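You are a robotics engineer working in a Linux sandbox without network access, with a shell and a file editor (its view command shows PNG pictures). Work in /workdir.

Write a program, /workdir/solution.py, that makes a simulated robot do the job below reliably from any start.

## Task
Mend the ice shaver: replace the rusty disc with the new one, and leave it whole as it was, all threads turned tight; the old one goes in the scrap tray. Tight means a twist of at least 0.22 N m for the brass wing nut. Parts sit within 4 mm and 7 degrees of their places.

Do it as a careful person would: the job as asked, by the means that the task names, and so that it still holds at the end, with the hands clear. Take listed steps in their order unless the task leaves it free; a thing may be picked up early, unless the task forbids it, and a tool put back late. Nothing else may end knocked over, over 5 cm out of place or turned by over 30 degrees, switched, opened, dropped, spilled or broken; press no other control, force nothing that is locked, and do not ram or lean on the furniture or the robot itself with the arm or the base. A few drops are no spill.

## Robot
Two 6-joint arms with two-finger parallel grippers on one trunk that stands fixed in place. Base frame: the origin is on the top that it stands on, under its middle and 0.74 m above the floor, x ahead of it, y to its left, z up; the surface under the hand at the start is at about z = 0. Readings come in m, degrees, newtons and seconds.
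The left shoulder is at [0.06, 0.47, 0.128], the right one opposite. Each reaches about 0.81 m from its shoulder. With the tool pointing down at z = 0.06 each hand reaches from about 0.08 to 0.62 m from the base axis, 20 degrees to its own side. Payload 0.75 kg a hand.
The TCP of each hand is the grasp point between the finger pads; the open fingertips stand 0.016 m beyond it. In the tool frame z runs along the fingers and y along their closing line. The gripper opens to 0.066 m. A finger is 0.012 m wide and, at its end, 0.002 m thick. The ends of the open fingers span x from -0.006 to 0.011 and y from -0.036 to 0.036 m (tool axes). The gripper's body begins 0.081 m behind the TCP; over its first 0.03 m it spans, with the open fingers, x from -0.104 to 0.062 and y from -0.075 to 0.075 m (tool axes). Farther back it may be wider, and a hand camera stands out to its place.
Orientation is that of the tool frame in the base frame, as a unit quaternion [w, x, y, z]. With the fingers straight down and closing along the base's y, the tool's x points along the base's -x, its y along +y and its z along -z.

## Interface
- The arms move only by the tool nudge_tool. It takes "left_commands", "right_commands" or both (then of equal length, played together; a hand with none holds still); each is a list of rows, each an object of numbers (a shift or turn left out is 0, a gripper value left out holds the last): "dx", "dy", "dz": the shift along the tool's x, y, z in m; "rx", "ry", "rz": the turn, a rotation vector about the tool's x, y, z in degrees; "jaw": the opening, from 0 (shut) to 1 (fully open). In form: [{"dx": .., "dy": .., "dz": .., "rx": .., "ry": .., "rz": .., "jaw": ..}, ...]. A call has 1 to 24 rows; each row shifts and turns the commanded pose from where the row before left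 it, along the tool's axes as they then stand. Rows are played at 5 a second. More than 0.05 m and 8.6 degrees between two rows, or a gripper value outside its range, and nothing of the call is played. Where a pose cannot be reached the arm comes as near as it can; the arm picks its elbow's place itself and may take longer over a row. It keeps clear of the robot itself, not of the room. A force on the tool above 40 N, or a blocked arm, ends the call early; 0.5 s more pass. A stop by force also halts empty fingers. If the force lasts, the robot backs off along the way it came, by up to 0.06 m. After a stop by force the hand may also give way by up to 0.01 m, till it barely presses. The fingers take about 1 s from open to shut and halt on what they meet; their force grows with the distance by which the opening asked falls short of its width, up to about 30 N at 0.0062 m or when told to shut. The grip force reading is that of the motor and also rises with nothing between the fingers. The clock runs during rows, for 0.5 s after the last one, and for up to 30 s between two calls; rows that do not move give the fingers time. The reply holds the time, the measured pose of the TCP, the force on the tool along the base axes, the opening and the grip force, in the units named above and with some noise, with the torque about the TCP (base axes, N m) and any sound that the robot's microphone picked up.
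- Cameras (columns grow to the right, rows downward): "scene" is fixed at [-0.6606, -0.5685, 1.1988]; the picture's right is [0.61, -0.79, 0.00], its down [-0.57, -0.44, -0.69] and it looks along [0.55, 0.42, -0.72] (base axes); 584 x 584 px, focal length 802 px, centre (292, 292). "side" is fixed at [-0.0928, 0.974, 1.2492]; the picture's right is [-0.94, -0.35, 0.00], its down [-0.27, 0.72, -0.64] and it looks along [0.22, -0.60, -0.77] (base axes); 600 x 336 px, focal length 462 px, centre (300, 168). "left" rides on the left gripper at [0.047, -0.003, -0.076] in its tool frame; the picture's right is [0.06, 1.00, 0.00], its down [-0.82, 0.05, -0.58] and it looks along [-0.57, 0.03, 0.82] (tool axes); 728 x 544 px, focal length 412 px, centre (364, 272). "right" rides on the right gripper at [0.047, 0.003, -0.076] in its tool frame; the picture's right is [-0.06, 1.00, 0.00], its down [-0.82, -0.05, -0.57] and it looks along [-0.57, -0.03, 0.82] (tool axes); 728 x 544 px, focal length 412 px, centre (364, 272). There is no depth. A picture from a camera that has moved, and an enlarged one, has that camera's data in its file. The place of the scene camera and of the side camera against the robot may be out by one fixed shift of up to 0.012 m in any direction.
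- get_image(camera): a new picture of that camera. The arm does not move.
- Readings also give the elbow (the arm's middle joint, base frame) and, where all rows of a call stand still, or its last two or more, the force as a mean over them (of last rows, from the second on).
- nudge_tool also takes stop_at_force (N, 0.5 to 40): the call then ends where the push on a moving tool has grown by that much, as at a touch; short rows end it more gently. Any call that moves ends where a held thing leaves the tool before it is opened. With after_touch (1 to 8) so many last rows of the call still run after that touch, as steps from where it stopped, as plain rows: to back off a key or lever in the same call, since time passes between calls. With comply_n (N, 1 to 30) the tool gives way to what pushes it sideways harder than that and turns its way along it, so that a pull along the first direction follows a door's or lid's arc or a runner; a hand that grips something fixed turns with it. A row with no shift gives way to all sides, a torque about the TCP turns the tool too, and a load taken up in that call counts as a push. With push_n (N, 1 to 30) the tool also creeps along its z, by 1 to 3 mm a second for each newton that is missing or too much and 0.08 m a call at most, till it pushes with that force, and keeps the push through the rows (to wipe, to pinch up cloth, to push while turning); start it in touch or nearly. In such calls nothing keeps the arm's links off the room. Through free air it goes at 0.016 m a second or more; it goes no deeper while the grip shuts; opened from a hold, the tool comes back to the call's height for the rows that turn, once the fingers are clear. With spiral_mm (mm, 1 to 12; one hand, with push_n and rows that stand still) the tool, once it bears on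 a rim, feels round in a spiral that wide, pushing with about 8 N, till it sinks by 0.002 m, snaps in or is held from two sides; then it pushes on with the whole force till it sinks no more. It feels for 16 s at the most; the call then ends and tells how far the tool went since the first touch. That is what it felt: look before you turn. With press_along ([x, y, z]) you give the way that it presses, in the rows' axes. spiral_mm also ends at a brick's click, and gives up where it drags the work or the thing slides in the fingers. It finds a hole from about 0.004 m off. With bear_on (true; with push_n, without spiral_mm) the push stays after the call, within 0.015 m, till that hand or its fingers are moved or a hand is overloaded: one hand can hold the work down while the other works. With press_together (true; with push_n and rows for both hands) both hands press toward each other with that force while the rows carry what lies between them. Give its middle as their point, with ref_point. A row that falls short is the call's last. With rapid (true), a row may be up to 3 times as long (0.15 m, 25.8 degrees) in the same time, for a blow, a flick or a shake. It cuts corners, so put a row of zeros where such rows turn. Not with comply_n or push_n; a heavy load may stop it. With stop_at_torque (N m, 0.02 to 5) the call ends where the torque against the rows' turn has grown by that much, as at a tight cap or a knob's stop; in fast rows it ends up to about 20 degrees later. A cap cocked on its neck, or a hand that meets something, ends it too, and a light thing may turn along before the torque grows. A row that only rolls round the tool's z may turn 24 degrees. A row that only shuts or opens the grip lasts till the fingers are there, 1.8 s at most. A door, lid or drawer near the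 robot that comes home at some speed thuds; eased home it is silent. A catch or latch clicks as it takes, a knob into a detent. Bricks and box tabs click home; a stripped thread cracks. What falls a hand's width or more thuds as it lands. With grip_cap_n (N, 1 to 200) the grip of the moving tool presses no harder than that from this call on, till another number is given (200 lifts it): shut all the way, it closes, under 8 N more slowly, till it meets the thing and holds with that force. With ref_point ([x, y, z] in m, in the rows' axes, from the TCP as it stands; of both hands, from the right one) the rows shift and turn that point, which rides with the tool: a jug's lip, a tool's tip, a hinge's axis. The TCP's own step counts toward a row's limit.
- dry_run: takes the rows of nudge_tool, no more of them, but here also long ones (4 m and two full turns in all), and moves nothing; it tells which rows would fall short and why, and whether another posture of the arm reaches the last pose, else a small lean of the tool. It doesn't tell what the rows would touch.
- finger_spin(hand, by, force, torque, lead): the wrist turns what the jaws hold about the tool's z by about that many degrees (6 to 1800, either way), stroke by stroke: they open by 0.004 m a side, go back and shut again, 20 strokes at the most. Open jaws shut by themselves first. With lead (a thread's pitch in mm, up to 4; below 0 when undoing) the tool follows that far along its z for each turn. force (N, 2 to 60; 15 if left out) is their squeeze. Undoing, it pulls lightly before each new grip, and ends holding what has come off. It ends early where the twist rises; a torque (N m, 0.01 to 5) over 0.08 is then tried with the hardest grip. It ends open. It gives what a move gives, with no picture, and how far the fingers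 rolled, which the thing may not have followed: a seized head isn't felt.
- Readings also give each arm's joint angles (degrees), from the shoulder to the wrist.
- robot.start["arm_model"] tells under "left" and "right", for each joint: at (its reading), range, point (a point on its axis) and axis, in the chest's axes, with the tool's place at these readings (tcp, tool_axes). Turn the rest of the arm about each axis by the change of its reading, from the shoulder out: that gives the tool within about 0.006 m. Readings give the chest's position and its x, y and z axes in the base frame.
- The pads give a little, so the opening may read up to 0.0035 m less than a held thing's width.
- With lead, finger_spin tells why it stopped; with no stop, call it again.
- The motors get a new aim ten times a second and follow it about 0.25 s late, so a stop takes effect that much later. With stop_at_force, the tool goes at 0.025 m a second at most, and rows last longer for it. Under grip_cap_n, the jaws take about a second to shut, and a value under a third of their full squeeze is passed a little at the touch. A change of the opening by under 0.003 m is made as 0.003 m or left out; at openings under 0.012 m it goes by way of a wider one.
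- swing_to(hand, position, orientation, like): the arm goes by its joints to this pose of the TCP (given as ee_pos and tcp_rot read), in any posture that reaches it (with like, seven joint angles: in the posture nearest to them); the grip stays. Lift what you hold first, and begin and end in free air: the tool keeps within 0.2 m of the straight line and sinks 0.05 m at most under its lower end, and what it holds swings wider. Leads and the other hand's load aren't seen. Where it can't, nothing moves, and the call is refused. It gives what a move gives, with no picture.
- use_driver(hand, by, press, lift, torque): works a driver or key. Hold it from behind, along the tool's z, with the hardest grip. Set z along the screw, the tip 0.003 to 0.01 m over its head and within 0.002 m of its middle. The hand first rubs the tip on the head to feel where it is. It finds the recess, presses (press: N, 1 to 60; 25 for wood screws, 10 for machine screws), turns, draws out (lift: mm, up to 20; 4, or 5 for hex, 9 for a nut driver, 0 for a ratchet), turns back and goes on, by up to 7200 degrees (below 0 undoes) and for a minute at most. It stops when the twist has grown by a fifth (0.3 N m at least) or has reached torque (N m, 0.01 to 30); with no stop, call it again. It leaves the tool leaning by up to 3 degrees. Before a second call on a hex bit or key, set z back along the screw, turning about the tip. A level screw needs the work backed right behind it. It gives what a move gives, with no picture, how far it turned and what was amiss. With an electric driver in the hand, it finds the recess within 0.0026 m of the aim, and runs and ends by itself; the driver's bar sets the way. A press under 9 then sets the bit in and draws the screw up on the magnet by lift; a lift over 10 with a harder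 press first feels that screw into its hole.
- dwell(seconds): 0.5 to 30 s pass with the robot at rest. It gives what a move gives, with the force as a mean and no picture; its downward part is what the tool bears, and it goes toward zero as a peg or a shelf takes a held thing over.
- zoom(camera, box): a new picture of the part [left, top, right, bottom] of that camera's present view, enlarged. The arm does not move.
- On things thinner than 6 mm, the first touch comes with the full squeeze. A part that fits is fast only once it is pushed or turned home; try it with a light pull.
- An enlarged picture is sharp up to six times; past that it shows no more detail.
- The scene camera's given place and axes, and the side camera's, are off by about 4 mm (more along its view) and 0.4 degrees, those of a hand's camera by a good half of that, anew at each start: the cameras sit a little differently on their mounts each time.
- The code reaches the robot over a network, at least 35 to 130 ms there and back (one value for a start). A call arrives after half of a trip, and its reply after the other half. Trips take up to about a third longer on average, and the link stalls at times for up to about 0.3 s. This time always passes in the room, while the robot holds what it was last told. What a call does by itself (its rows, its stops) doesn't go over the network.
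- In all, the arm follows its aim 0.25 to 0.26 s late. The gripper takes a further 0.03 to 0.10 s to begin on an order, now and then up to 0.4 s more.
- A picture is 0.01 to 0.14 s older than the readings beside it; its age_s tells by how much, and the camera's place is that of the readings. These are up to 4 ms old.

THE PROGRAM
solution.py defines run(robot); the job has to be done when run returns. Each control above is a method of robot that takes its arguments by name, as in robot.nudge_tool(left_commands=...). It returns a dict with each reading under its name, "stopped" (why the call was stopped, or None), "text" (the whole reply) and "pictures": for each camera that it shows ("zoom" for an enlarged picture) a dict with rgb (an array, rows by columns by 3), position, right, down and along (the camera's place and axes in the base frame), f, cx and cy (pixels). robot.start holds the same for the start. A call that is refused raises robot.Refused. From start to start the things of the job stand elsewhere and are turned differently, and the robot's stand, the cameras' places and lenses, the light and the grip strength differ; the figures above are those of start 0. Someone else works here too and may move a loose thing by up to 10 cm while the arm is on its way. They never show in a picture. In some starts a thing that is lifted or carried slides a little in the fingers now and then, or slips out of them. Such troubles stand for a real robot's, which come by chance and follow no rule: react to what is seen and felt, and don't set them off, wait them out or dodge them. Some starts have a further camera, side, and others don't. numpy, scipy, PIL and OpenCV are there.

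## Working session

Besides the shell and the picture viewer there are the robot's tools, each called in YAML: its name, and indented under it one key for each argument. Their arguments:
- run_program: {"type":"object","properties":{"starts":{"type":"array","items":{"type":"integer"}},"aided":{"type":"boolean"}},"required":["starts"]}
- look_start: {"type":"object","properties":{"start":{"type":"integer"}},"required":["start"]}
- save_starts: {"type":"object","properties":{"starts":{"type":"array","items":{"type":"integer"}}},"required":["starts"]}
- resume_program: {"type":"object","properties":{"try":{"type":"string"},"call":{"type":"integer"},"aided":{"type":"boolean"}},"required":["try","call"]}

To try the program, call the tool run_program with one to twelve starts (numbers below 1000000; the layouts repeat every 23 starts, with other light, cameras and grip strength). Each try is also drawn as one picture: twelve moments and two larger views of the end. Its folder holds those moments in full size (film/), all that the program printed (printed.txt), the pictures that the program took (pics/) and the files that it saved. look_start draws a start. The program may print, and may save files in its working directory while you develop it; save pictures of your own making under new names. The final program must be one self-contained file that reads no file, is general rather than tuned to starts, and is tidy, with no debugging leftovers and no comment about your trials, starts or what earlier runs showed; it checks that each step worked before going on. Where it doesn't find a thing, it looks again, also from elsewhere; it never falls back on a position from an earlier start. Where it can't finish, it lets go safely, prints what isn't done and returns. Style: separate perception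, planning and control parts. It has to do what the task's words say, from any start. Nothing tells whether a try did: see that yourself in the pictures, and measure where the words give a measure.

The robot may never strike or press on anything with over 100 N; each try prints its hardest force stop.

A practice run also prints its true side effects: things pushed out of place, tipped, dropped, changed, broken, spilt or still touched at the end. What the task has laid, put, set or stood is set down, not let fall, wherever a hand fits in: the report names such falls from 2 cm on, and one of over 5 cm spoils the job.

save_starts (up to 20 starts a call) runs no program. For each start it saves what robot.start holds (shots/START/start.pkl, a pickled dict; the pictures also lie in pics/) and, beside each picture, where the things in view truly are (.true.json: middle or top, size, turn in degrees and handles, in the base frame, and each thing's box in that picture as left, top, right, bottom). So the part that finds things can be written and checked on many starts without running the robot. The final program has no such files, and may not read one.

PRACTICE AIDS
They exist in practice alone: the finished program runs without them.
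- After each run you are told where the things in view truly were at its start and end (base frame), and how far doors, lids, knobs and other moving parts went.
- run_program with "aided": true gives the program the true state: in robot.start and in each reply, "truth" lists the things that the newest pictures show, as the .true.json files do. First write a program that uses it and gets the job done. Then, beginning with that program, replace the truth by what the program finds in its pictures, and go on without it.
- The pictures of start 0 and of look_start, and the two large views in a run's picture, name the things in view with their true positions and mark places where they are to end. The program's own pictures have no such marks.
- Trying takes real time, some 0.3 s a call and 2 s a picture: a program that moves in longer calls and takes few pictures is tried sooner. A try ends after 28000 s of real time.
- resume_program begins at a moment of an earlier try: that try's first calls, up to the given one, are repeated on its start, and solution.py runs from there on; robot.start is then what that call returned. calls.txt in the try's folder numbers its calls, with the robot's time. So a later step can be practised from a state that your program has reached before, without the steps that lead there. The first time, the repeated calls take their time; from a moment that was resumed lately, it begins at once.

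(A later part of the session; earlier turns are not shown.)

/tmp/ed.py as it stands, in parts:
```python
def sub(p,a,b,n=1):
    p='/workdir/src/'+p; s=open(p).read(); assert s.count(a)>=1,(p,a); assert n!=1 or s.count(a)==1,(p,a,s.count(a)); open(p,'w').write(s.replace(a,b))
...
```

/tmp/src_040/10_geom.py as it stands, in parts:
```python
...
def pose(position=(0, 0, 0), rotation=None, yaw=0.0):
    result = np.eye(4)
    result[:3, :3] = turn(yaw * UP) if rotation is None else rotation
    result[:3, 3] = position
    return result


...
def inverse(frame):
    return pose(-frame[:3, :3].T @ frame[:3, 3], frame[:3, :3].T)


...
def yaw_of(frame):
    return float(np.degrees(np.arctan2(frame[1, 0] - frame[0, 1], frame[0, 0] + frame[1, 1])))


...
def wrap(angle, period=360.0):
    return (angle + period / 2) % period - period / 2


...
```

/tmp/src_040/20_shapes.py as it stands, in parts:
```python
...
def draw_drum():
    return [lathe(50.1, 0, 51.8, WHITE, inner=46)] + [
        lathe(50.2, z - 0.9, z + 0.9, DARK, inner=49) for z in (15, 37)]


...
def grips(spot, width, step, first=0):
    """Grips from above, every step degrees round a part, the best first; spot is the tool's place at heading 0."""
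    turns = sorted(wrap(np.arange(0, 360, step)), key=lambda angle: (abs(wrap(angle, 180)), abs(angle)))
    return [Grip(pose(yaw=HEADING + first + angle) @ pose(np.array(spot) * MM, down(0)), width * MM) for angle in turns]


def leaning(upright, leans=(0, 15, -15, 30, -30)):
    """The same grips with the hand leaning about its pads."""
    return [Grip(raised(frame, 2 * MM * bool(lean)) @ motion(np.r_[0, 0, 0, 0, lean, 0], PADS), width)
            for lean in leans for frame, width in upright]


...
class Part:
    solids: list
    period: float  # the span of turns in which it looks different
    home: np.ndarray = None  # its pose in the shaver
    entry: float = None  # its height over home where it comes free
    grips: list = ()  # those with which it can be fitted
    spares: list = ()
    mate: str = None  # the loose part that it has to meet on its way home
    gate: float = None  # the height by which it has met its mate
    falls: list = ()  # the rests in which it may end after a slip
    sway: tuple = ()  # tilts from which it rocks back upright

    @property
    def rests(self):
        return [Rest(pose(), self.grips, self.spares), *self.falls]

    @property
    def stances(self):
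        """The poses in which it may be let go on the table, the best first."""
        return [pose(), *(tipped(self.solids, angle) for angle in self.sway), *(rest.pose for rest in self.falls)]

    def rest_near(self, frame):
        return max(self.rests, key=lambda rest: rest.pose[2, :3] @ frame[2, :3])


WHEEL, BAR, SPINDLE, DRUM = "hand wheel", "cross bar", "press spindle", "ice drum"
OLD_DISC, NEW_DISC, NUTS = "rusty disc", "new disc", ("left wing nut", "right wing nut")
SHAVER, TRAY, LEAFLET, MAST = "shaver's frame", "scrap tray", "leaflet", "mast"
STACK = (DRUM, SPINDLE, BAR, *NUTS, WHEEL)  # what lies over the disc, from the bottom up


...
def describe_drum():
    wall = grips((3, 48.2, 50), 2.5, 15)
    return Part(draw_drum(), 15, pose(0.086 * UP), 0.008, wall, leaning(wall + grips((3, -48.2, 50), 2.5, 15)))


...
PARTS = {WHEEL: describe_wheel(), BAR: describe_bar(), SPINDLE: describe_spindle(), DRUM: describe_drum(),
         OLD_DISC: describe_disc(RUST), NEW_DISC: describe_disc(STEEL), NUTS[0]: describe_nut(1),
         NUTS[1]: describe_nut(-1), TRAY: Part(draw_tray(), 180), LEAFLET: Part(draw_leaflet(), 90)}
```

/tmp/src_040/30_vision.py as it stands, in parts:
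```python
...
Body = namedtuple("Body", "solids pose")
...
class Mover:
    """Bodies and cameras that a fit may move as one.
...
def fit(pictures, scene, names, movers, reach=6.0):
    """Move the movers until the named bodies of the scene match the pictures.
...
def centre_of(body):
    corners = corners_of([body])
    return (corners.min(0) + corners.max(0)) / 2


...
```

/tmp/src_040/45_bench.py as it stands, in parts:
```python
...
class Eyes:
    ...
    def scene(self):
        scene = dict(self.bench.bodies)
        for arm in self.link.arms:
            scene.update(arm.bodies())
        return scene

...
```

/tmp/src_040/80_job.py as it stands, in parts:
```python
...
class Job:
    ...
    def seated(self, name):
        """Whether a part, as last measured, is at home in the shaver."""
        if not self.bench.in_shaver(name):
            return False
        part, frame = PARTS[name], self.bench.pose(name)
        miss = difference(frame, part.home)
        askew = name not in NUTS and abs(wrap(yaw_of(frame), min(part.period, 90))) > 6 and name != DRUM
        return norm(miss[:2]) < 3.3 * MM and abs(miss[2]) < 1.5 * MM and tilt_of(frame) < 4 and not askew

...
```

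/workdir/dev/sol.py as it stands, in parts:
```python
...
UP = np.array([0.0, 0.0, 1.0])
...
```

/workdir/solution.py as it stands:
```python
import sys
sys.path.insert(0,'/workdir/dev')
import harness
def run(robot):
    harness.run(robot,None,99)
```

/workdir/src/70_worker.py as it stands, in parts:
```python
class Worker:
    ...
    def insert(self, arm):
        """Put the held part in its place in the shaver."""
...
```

```bash
cd /workdir && awk '/^== 12/,/^== 13/' runs/044_start255/log.txt | grep -E "measure|locate|check_load|spot|STOP|feel_to|jaws" | cut -c1-150 | head -14; echo; grep -E "(locate|check_load|spot|measure) . press spindle|parking" runs/044_start257/log.txt | cut -c1-150 | head -20
```

```text
  [ 581   795] locate l ice drum True (-125.3 152.7 -0.9 y0.3 t0.2) true(-125 153 0 y0 t0) err(-0.2 -0.3 -1.0 y0) | drum 0.99/129 0.2s
  [ 585   800] locate l ice drum True (-125.0 153.0 -0.8 y0.3 t0.1) true(-125 153 0 y0 t0) err(0.0 0.1 -0.9 y0) | drum 0.98/118 0.2s
  [ 589   803] feel_to True (-76.3 150.9 51.5 h-89.6 t0.1) F[-0.7 -1.6  4.6] lagz [-0.5 -0.4 -0.3] Fz [ 4.9  4.2  4.6] xy [-0.4 -0.5]
  [ 591   805] jaws 2.0 (-76.2 150.7 49.2 h-89.9 t0.1) F[ 0.0 -4.0  0.5]
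  [ 593   807] check_load l ice drum True (-124.0 153.0 51.1 y0.1 t0.6) true(-124 153 51 y0 t0) err(0.0 0.2 -0.0 y0) grip (47.6 -2.5 49.5 h-90.1 t0.3)
  [ 598   814] measure l ice drum  (0.1 0.2 105.4 y21.9 t1.0) true(0 0 104 y0 t1) err(0.0 -0.3 0.3 y7) grip (43.3 -20.2 56.3 h-111.9 t0.4) dT [ 0.2 -0
  [ 603   818] measure l ice drum  (0.3 0.1 99.7 y-0.0 t0.2) true(1 -1 99 y-22 t0) err(-0.6 1.1 -0.4 y7) grip (43.3 -20.0 56.3 h-112.0 t0.2) dT [-0.1 
  [ 613   827] feel_to False (43.7 -19.5 142.4 h-112.0 t0.3) F[ 1.6 -4.1 13.8] lagz [-0.2 -0.6 -1.5 -0.2 -0.0  0.3 -0.7 -2.5 -4.4] Fz [  1.5   1.3   2
  [ 616   827] measure l ice drum  (0.3 0.2 86.0 y-0.1 t0.2) true(0 0 86 y-22 t0) err(0.3 0.3 -0.1 y7) grip (43.2 -19.9 56.3 h-111.9 t0.3) dT [-0.2 -0
  [ 620   831] measure l ice drum  (0.4 0.4 86.0 y-0.1 t0.2) true(1 0 86 y-22 t0) err(-0.6 0.5 -0.1 y7) dT [ 0.3 -0.1  1.0  0.1  0.1  0.1] dW [-0.0  0

  [  95   185] parking (60.3 179.0 -1.1 y-0.1 t0.0) 0.2s
  [ 204   326] parking (144.4 142.4 -2.0 y-21.7 t0.0) 0.1s
  [ 296   459] parking (144.6 214.6 -1.3 y-21.5 t0.0) 0.1s
  [ 329   506] parking (168.6 70.6 -1.3 y60.0 t0.0) 0.2s
  [ 349   529] measure l press spindle  (0.1 -0.0 91.9 y1.3 t0.3) true(0 0 92 y0 t0) err(-0.1 0.2 0.4 y1) dT [-0.3 -0.1  0.1  0.0 -0.1 -0.0] dW [-0.2 
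  [ 361   541] measure l press spindle  (-0.2 -0.2 148.5 y1.3 t0.4) true(0 0 148 y1 t0) err(-0.3 0.2 -0.1 y0) grip (-0.2 -3.2 111.0 h-90.0 t0.6) dT [ 
  [ 362   541] check_load l press spindle True (-0.2 -0.1 148.5 y1.3 t0.4) true(0 0 148 y1 t0) err(-0.3 0.2 -0.0 y0) grip (-0.1 -3.1 111.0 h-90.0 t0.6
  [ 362   541] parking (-107.3 154.6 -1.3 y0.0 t0.0) 0.1s
  [ 366   549] check_load l press spindle True (-108.5 154.8 48.2 y0.1 t0.4) true(-108 155 47 y0 t0) err(-0.5 -0.5 0.7 y0) grip (-0.2 -3.1 111.0 h-90.
  [ 375   558] locate l press spindle True (-106.9 154.3 0.3 y0.5 t0.2) true(-107 155 0 y0 t0) err(0.1 -0.5 0.7 y1) | spind 0.98/102 0.2s
  [ 393   573] parking (204.6 262.7 -1.0 y-61.2 t0.0) 0.1s
  [ 431   621] parking (144.6 -97.3 -0.8 y-89.8 t0.0) 0.2s
  [ 614   842] locate l press spindle True (-106.7 154.6 0.5 y0.6 t0.2) true(-107 155 0 y0 t0) err(0.3 -0.3 1.0 y1) | spind 0.99/85 0.2s
  [ 618   846] locate l press spindle True (-45.4 168.7 -0.1 y-88.4 t0.2) true(-45 169 0 y-2 t0) err(-0.5 -0.1 0.3 y4) | 0.02 0.92 0.04 0.14 0.94 0.93
  [ 623   858] locate l press spindle True (-45.0 168.8 0.5 y-89.0 t0.2) true(-45 169 0 y-2 t0) err(0.1 -0.1 1.0 y3) | spind 0.98/123 0.2s
  [ 631   865] check_load l press spindle True (-45.7 171.3 48.3 y-88.9 t0.1) true(-46 171 48 y1 t0) err(0.4 0.2 -0.3 y0) grip (-0.1 -2.8 112.0 h-90.0
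  [ 637   876] measure l press spindle  (0.1 0.4 150.7 y0.1 t0.6) true(1 0 150 y90 t1) err(-0.7 -0.1 0.2 y0) grip (-0.3 -2.5 119.7 h-90.0 t0.2) dT [-0
  [ 641   878] measure l press spindle  (-0.3 0.7 143.1 y-0.1 t0.4) true(0 0 143 y90 t0) err(-0.4 0.3 0.5 y-0) grip (-0.0 -2.6 119.4 h-90.0 t0.1) dT [
  [ 658   891] measure l press spindle  (0.1 1.2 121.4 y-0.3 t0.3) true(0 1 121 y90 t0) err(0.2 -0.0 -0.1 y-0) grip (0.0 -2.6 119.4 h-90.0 t0.1) dT [ 
  [ 662   893] measure l press spindle  (0.2 0.3 120.9 y-0.3 t0.0) true(0 0 121 y90 t0) err(0.2 0.3 0.3 y-0) grip (0.0 -2.6 119.4 h-90.0 t0.1) dT [-0.
```

```bash
cd /workdir && cat src/45_bench.py
```

```text
CELL, CELLS = 4 * MM, 225
FLOOR = np.stack(np.meshgrid(*[np.arange(-CELLS, CELLS + 1) * CELL] * 2, 0.0, indexing="ij"), -1)[:, :, 0]


def cells(points):
    """Index into a map of the table."""
    index = np.clip(np.round(points[..., :2] / CELL).astype(int) + CELLS, 0, 2 * CELLS)
    return index[..., 0], index[..., 1]


def whole_shaver(frame):
    bodies = {name: Body(PARTS[name].solids, frame @ PARTS[name].home) for name in (OLD_DISC, *STACK)}
    return {SHAVER: Body(FRAME, frame), **bodies}


Load = namedtuple("Load", "name pose")


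def hand_bodies(tool, width, load, side=None):
    """A hand and what it holds."""
    bodies = {(side, finger): Body(FINGERS[finger], tool @ pose((0, finger * width / 2, 0))) for finger in SIDES}
    bodies[side, "palm"] = Body(PALM, tool)
    if load:
        bodies[load.name] = Body(PARTS[load.name].solids, tool @ load.pose)
    return bodies


def over_shaver(frame, reach=0.11):
    return height_of(frame) > 0.06 and norm(frame[:2, 3]) < reach


def trued(name, frame):
    """A measured pose; that of a nut on its stud is set upright."""
    middle = apply(frame, 0.011 * UP) - position(PARTS[name].home)
    if name in NUTS and norm(middle[:2]) < 4 * MM and tilt_of(frame) < 25:
        return raised(PARTS[name].home, middle[2] - 0.011) @ pose(yaw=yaw_of(frame))
    return frame


class Bench:
    """What is known of the table and the things on it, in the shaver's axes."""

    def __init__(self):
        self.bodies = {MAST: Body(draw_mast(), pose())}
        self.unsure = {NEW_DISC, TRAY}
        self.bare = np.zeros(FLOOR.shape[:2], bool)

    def put(self, name, frame):
        self.bodies[name] = Body(PARTS[name].solids, frame)

    def pose(self, name):
        return self.bodies[name].pose

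    def in_shaver(self, name):
        return name in self.bodies and over_shaver(self.pose(name))

    def in_line(self, name):
        """Whether a part stands about upright on or over its seat."""
        if not self.in_shaver(name):
            return False
        return tilt_of(self.pose(name)) < 10 and norm((self.pose(name) - PARTS[name].home)[:2, 3]) < 8 * MM

    def in_tray(self, frame):
        return TRAY in self.bodies and (np.abs(apply(inverse(self.pose(TRAY)), position(frame))[:2]) < 0.035).all()

    def table(self):
        """Which spots lie within the outline of the table, as far as it has been seen."""
        patches = cv2.morphologyEx(np.uint8(self.bare), cv2.MORPH_OPEN, np.ones((9, 9)))
        return cv2.fillConvexPoly(patches, cv2.convexHull(cv2.findNonZero(patches)), 1) > 0

    def ground(self, spot):
        """The height of the table at a spot, or of the shaver's foot or the tray's floor."""
        bodies = [self.bodies[name] for name in (SHAVER, TRAY) if name in self.bodies]
        return 0.01 - cast(bodies, np.r_[spot[:2], 0.01], -UP[None]).distance[0]

    def resting(self, name, frame, rest=None):
        """The pose of a thing at rest on what is under it: in the given way, or else in the nearest."""
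        stance = (rest or PARTS[name].rest_near(frame)).pose
        height = 0.0 if name == TRAY else self.ground(position(frame))
        return pose([*frame[:2, 3], height], yaw=yaw_of(frame @ inverse(stance))) @ stance

    def propped(self, name):
        """Whether a part on the table leans on something."""
        return norm(difference(self.pose(name), self.resting(name, self.pose(name)))[3:]) > 3

    def note_ground(self, picture, known):
        """Record where a picture shows bare table."""
        pixels = picture.project(FLOOR)
        shown = picture.shows(pixels) & (picture.eye[2] > 0.5 * np.linalg.norm(FLOOR - picture.eye, axis=2))
        columns, rows = np.round(pixels[shown]).astype(int).T
        hidden = cv2.dilate(np.uint8(coverage(picture, known)[0] != WOOD), np.ones((17, 17)))
        wooden = picture.likeness(WOOD)[rows, columns] > 0.3
        self.bare[shown] = np.where(hidden[rows, columns], self.bare[shown], wooden)


class Eyes:
    """Takes pictures, and keeps the bench and the arms' calibration up to date with them."""

    RESTING = loose((0.01, 0.01, 2 * MM), (0.5, 0.5, 10))
    SEATED = loose((1.5 * MM, 1.5 * MM, 0.7 * MM), (0.7, 0.7, 3))
    HANDLED = loose(2 * MM, (2, 2, 6))
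    ASKEW = loose((0.012, 0.012, 0.008), (18, 18, 10))
    CERTAIN = 0.78  # with this share of its edges found, no other pose of a part needs trying

    def __init__(self, link, bench):
        self.link, self.bench = link, bench
        self.fixed = {name: Picture(data).camera for name, data in link.start["pictures"].items()
                      if name not in ("left", "right")}
        self.watcher = None
        self.turns = {}  # how each part was turned in the shaver when it was last handled
        self.random = np.random.default_rng(0)

    def scene(self):
        scene = dict(self.bench.bodies)
        for arm in self.link.arms:
            scene.update(arm.bodies())
        return scene

    def overview(self):
        """New pictures of the fixed cameras."""
        return [Picture(self.link.picture(name), camera) for name, camera in self.fixed.items()]

    def other_views(self, arm):
        """New pictures of all cameras but that of one hand."""
        return [other.picture() for other in self.link.arms if other is not arm] + self.overview()

    def note_ground(self, pictures):
        for picture in pictures:
            self.bench.note_ground(picture, self.scene().values())

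    @staticmethod
    def convincing(support, share=0.62):
        return support.share > share and support.count > 10

    def find_shaver(self, pictures):
        """Look for the shaver in the base frame; once it is found, change over to its axes."""
        searches = (ColourSearch(picture, self.scene().values()) for picture in pictures)
        for frame in (frame for search in searches
                      for frame in search.candidates(whole_shaver(pose()).values(), 180, np.array([0.2, 0, 0]), 0.55)):
            bodies = whole_shaver(frame)
            whole = Mover(position(frame), loose((0.02, 0.02, 0), (0, 0, 8)), bodies)
            cameras = [Mover(picture.eye, loose(8 * MM, 0.4), pictures=[picture]) for picture in pictures]
            support = overall(fit(pictures, {**self.scene(), **bodies}, list(bodies), [whole, *cameras], 10).values())
            if self.convincing(support):
                stand = inverse(whole.motion @ frame)
                self.fixed = {name: stand @ mover.motion @ camera
                              for (name, camera), mover in zip(self.fixed.items(), cameras)}
                self.bench.bodies = {MAST: Body(draw_mast(), stand), **whole_shaver(pose())}
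                for arm in self.link.arms:
                    arm.calibration.first_stand = stand
                return True
        return False

    def sight_fingers(self, arm):
        """Learn from the fingers where the camera sits on the hand."""
        picture, scene, calibration = arm.picture(), arm.bodies(), arm.calibration
        axes = np.kron(np.eye(2), arm.tool[:3, :3])
        freedom = np.linalg.cholesky(calibration.prior[calibration.MOUNT, calibration.MOUNT])
        camera = Mover(picture.eye, axes @ freedom, pictures=[picture])
        fingers = [(arm.side, side) for side in SIDES]
        if not self.convincing(overall(fit([picture], scene, fingers, [camera], 24).values())):
            return False
        calibration.set_mount(inverse(arm.tool) @ camera.motion @ picture.camera, axes.T @ camera.spread @ axes)
        return True

    def sight_shaver(self, arm):
        """Learn from the shaver where a hand truly is, though it may be far from where it is thought to be."""
        picture, own, scene = arm.picture(), arm.bodies(), self.scene()
        names = [SHAVER] + [name for name in PARTS if self.bench.in_shaver(name)]
        guesses = [np.eye(4)]
        if len(arm.calibration.sightings) < 4:
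            guesses.append(aim_at_red(picture, [scene[name] for name in names], own.values(), 150))
        results = []
        for shift in guesses:
            for freedom, reach in ((loose(0.015, 3), 16), (loose(0.005, 1), 8)):
                view = picture.seen_from(shift @ picture.camera)
                camera = Mover(view.eye, freedom, own, [view])
                hand = dict(zip(own, placed(shift, own.values())))
                support = fit([view], {**scene, **hand}, names, [camera], reach)[SHAVER]
                shift = camera.motion @ shift
            results.append((support, shift @ picture.camera, camera.spread))
        support, camera, spread = max(results, key=lambda result: result[0].share)
        seen = self.convincing(support) and support.count > 60
        if seen:
            arm.calibration.learn(arm.joints, camera, spread)
        return seen

    def match(self, pictures, name, guesses, freedom, reach, bias=0.0):
        """The pose of a thing that fits the pictures best, and its support; a bias favours the earlier guesses."""
        scene, results = self.scene(), []
        for guess in guesses:
            scene[name] = Body(PARTS[name].solids, guess)
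            mover = Mover(centre_of(scene[name]), freedom, [name])
            support = fit(pictures, scene, [name], [mover], reach)[name]
            results.append((mover.motion @ guess, support))
        return results[np.argmax([support.share - bias * rank for rank, (_, support) in enumerate(results)])]

    def spot(self, picture, name, centre, reach):
        """The pose of a thing that rests within reach of centre, or None."""
        part, found = PARTS[name], []
        search = ColourSearch(picture, [body for other, body in self.scene().items() if other != name])
        for index, rest in enumerate(part.rests):
            period = 360 if index else part.period
            guesses = search.candidates([Body(part.solids, pose())], period, centre, reach, rest.pose)
            if guesses:
                frame, _ = self.match([picture], name, guesses, self.RESTING, 12, bias=0.08)
                frame = self.bench.resting(name, frame, rest)
                middle = centre_of(Body(part.solids, frame)) if index else position(frame)
                guesses = [motion(np.r_[0, 0, 0, 0, 0, yaw], middle) @ frame
                           for yaw in wrap(np.arange(0, period, 15), period)]
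                found.append(self.match([picture], name, guesses, self.RESTING, 8))
                if self.convincing(found[-1][1], 0.9):
                    break
        found = [(frame, support) for frame, support in found if self.convincing(support)]
        return max(found, key=lambda option: option[1].share)[0] if found else None

    def discover(self, pictures, name, centre):
        """Look for a thing that has not been seen yet."""
        for picture in pictures:
            frame = None if name in self.bench.bodies else self.spot(picture, name, centre, 0.6)
            if frame is not None:
                self.bench.put(name, frame)

    def locate(self, arm, name):
        """Measure a thing on the table from close by; False if the hand's camera does not show it."""
        picture, bench, known = arm.picture(), self.bench, self.bench.pose(name)
        if bench.propped(name):
            frame, support = self.match([picture], name, [known], 2 * self.HANDLED, 12)
        else:
            frame, support = self.match([picture], name, [bench.resting(name, known)], self.RESTING, 12)
        if name in bench.unsure or not self.convincing(support, self.CERTAIN):
            spotted = self.spot(picture, name, position(known), 0.13)
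            if spotted is not None:
                other, backing = self.match([picture], name, [spotted], self.RESTING, 4)
                if backing.share > support.share or not self.convincing(support):
                    frame, support = other, backing
            if name != TRAY:
                frame, support = self.second_guess([picture], name, frame, support, frame)
        seen = self.convincing(support)
        if seen:
            bench.unsure.discard(name)
            bench.put(name, frame)
        else:
            bench.unsure.add(name)
        self.note_ground([picture])
        return seen

    def play(self, name, scale=1):
        """How far a handled part may be from where it is thought to be; fingers let it slide, but keep it centred."""
        for arm in self.link.arms:
            if arm.load and arm.load.name == name:
                freedom = loose(np.array([2 * scale, 0.6, 2 * scale]) * MM, (1, 2 * scale, 6 * scale))
                return np.kron(np.eye(2), arm.tool[:3, :3]) @ freedom
        return scale * self.HANDLED

    def rummage(self, pictures, name, near):
        """The likeliest pose of a part that lies anyhow near a pose, from random guesses that close in on it."""
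        results = [(near, Support(0, 0))]
        for keep, count, scale, reach in ((1, 40, 1, 40), (5, 4, 0.5, 40), (4, 5, 0.3, 20), (1, 12, 0, 10)):
            results = results[:keep]
            for (frame, _), yaw in product(results, np.arange(count) * PARTS[name].period / count):
                guess = motion(scale * self.ASKEW @ self.random.normal(size=6), position(frame)) @ frame
                results.append(self.match(pictures, name, [guess @ pose(yaw=yaw)], self.ASKEW, reach))
            results.sort(key=lambda result: -result[1].share * result[1].count / (result[1].count + 10))
        return results[0]

    def second_guess(self, pictures, name, frame, support, near):
        """A part's pose and support as given, unless it matches clearly better lying askew near a pose."""
        if not self.convincing(support, 0.88):
            other, backing = self.rummage(pictures, name, near)
            if self.convincing(backing, max(self.CERTAIN, support.share + 0.1)) and backing.count > support.count / 2:
                return other, backing
        return frame, support

    def rematch(self, pictures, name):
        """The pose of a part that may have slid, turned or tipped, or None."""
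        guesses = [self.scene()[name].pose @ pose(yaw=yaw) for yaw in (0, -22, 22)]
        frame, _ = self.match(pictures, name, guesses, self.play(name, 3), 32)
        frame, support = self.match(pictures, name, [frame], self.play(name), 6)
        if self.bench.in_shaver(name) and not self.convincing(support, self.CERTAIN):
            half_in = raised(PARTS[name].home, PARTS[name].entry / 2)
            frame, support = self.second_guess(pictures, name, frame, support, half_in)
        return frame if self.convincing(support) else None

    def check_load(self, arm):
        """Measure how a part lies in the fingers; False if the picture does not tell."""
        picture, name = arm.picture(), arm.load.name
        frame, support = self.match([picture], name, [arm.carried], self.play(name), 12)
        if not self.convincing(support, self.CERTAIN):
            frame = self.rematch([picture], name)
        if frame is not None:
            arm.take(name, frame)
            self.note_ground([picture])
        return frame is not None

    def measure(self, arm, name):
        """Measure a hand and the parts in and over the shaver, above all the named one, from two sides."""
        views = {arm: arm.picture()}
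        if self.watcher:
            views[self.watcher] = self.watcher.picture(around=0.15 * UP, radius=0.115)
        scene = self.scene()
        parts = [other for other in PARTS if other in scene and over_shaver(scene[other].pose)]
        for other in set(parts) - {name}:
            scene[other] = Body(PARTS[other].solids, PARTS[other].home @ pose(yaw=self.turns.get(other, 0)))
        for reach in (10, 28):
            cameras = {hand: Mover(view.eye, loose(2 * MM, 0.3), hand.bodies(), [view]) for hand, view in views.items()}
            movers = {other: Mover(centre_of(scene[other]), self.play(name) if other == name else self.SEATED, [other])
                      for other in parts}
            supports = fit(list(views.values()), scene, [SHAVER, *parts], [*cameras.values(), *movers.values()], reach)
            if self.convincing(supports[SHAVER], 0.7):
                break
        if not self.convincing(supports[SHAVER]):
            raise Failure("the shaver is not seen")
        for hand, camera in cameras.items():
            views[hand] = views[hand].seen_from(camera.motion @ views[hand].camera)
            hand.sighted(views[hand].camera, camera.spread)
        for other in parts:
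            frame = moved(scene[other].pose, [m for m in (cameras[arm], movers[other]) if other in m.bodies])
            if other == name and not self.convincing(supports[name], self.CERTAIN):
                frame = self.rematch(list(views.values()), name)
            elif not self.convincing(supports[other]):
                frame = scene[other].pose
            if frame is None:
                raise Failure(f"the {name} is not seen at the shaver")
            if other in self.bench.bodies:
                self.bench.put(other, trued(other, frame))
            else:
                arm.take(other, frame)
        frame = self.scene()[name].pose
        self.turns[name] = yaw_of(frame)
        return frame
```

```bash
cd /workdir && python3 - <<'EOF'
import sys
sys.path.insert(0,'/tmp')
from ed import *
sub('20_shapes.py','''    sway: tuple = ()  # tilts from which it rocks back upright
''','''    sway: tuple = ()  # tilts from which it rocks back upright
    circular: bool = False  # no picture shows how it is turned
''')
sub('20_shapes.py','''        return max(self.rests, key=lambda rest: rest.pose[2, :3] @ frame[2, :3])
''','''        return max(self.rests, key=lambda rest: rest.pose[2, :3] @ frame[2, :3])

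    def least_turned(self, frame, known):
        """Of the poses that look like frame, the one nearest to a known one; a part that may topple is left as seen."""
        angle = yaw_of(inverse(known) @ frame)
        visible = 0 if self.circular else wrap(angle, self.period)
        return frame if self.falls else frame @ pose(yaw=visible - angle)
''')
sub('20_shapes.py','''    return Part(draw_drum(), 15, pose(0.086 * UP), 0.008, wall, leaning(wall + grips((3, -48.2, 50), 2.5, 15)))
''','''    spares = leaning(wall + grips((3, -48.2, 50), 2.5, 15))
    return Part(draw_drum(), 15, pose(0.086 * UP), 0.008, wall, spares, circular=True)
''')
sub('45_bench.py','''        scene, results = self.scene(), []
        for guess in guesses:
            scene[name] = Body(PARTS[name].solids, guess)
            mover = Mover(centre_of(scene[name]), freedom, [name])
            support = fit(pictures, scene, [name], [mover], reach)[name]
            results.append((mover.motion @ guess, support))
        return results[np.argmax([support.share - bias * rank for rank, (_, support) in enumerate(results)])]
''','''        scene, results = self.scene(), []
        known = scene.get(name)
        for guess in guesses:
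            scene[name] = Body(PARTS[name].solids, guess)
            mover = Mover(centre_of(scene[name]), freedom, [name])
            support = fit(pictures, scene, [name], [mover], reach)[name]
            results.append((mover.motion @ guess, support))
        frame, support = results[np.argmax([support.share - bias * rank for rank, (_, support) in enumerate(results)])]
        return PARTS[name].least_turned(frame, known.pose) if known else frame, support
''')
sub('80_job.py','''        askew = name not in NUTS and abs(wrap(yaw_of(frame), min(part.period, 90))) > 6 and name != DRUM
''','''        askew = not (name in NUTS or part.circular) and abs(wrap(yaw_of(frame), min(part.period, 90))) > 6
''')
EOF
python3 build.py final && python3 dev/lint.py; grep -n "^Body\|^class Body\|def yaw_of\|def wrap" -A3 src/10_geom.py src/30_vision.py | head -30; cat dev/replay.py | head -30; ls runs/044_start257/snaps | awk -F_ '$1>=614 && $1<=624'; ls runs/044_start255/snaps | awk -F_ '$1>=593 && $1<=604'
```

```text
2479 lines
long lines: []
src/10_geom.py:55:def yaw_of(frame):
src/10_geom.py-56-    return float(np.degrees(np.arctan2(frame[1, 0] - frame[0, 1], frame[0, 0] + frame[1, 1])))
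src/10_geom.py-57-
src/10_geom.py-58-
--
src/10_geom.py:75:def wrap(angle, period=360.0):
src/10_geom.py-76-    return (angle + period / 2) % period - period / 2
src/10_geom.py-77-
src/10_geom.py-78-
--
src/30_vision.py:72:Body = namedtuple("Body", "solids pose")
src/30_vision.py-73-Hits = namedtuple("Hits", "distance normal material")
src/30_vision.py-74-Edges = namedtuple("Edges", "point normal contrast weight owner")
src/30_vision.py-75-Support = namedtuple("Support", "share count")
"""replay.py RUN CALL... : re-run the looks at these calls with the present code and draw them to /tmp/a.png"""
import sys,glob,os; sys.path.insert(0,'/workdir/dev')
from harness import *
from PIL import Image
def overlay(pic,groups,others=(),scale=1.3,spacing=3):
    im=cv2.resize(pic.rgb.astype(np.uint8),None,fx=scale,fy=scale,interpolation=cv2.INTER_CUBIC)
    cols=[(0,255,255),(0,255,0),(255,0,255),(60,120,255),(255,255,255),(255,255,0),(255,128,0)]
    for k,b in enumerate(groups):
        if not any(s.trust>0 for s in b.solids): continue
        e,_=visible_edges(pic,[b],[g for g in groups if g is not b]+list(others),spacing)
        for p in (pic.project(e.point)+0.5)*scale-0.5:
            cv2.circle(im,(int(round(p[0]*16)),int(round(p[1]*16))),8,cols[k%len(cols)],-1,cv2.LINE_AA,4)
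    return im
def sheet(ims,cols,out='/tmp/a.png',maxw=1900):
    h=max(i.shape[0] for i in ims);w=max(i.shape[1] for i in ims); cols=min(cols,len(ims))
    W=np.zeros((h*((len(ims)+cols-1)//cols),w*cols,3),np.uint8)
    for k,i in enumerate(ims): W[(k//cols)*h:(k//cols)*h+i.shape[0],(k%cols)*w:(k%cols)*w+i.shape[1]]=i
    if W.shape[1]>maxw: W=cv2.resize(W,None,fx=maxw/W.shape[1],fy=maxw/W.shape[1],interpolation=cv2.INTER_AREA)
    Image.fromarray(W).save(out)
def picfile(run,n):
    calls=[int(l.split()[0]) for l in open(run+'/calls.txt') if l.split() and l.split()[-1] in('get_image','zoom')]
    files=sorted((f for f in glob.glob(run+'/pics/*.png') if not os.path.basename(f).startswith('000')),key=lambda f:int(os.path.basename(f).split('_')[0]))
    return dict(zip(calls[::-1],files[::-1]))[n]
class Fake:
    def __init__(s,run,pics): s.run,s.pics=run,list(pics)
    def get_image(s,**k):
        n,c,d=s.pics.pop(0); G.n=n
        return {'pictures':{c:{**d,'rgb':np.array(Image.open(picfile(s.run,n)).convert("RGB"))}}}
    zoom=get_image
def rundir(r): return glob.glob(f'/workdir/runs/{r}*')[0] if not os.path.isdir(r) else r
0614_086_locate.pkl
0618_087_locate.pkl
0623_088_locate.pkl
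0593_081_check_load.pkl
0597_082_measure.pkl
0602_083_measure.pkl
```

```bash
cd /workdir && timeout 300 python3 dev/replay.py 044_start257 618 2>&1 | cut -c1-220 | tail -3; timeout 300 python3 dev/replay.py 044_start255 597 2>&1 | cut -c1-220 | tail -3; cmp solution.py dev/sol.py && echo same
```

```text
618:   [ 618     0] locate l press spindle True (-45.4 168.7 -0.1 y1.7 t0.2) true(-45 169 0 y-2 t0) err(-0.5 -0.1 0.4 y4) | 0.02 0.92 0.04 0.14 0.94 0.93 0.96 0.96 0.91 0.88 0.95 /138 0.9s
598:   [ 598     0] measure l ice drum  (0.1 0.1 105.4 y0.1 t1.0) true(0 0 104 y0 t1) err(0.1 -0.3 0.3 y0) grip (47.7 -2.6 56.3 h-90.1 t0.4) dT [ 0.2 -0.5 -0.2  0.3  0.1  0.0] dW [-0.6  0.4 -0.0] | 0.78 0.98 0.98 0.98 0.
same
```

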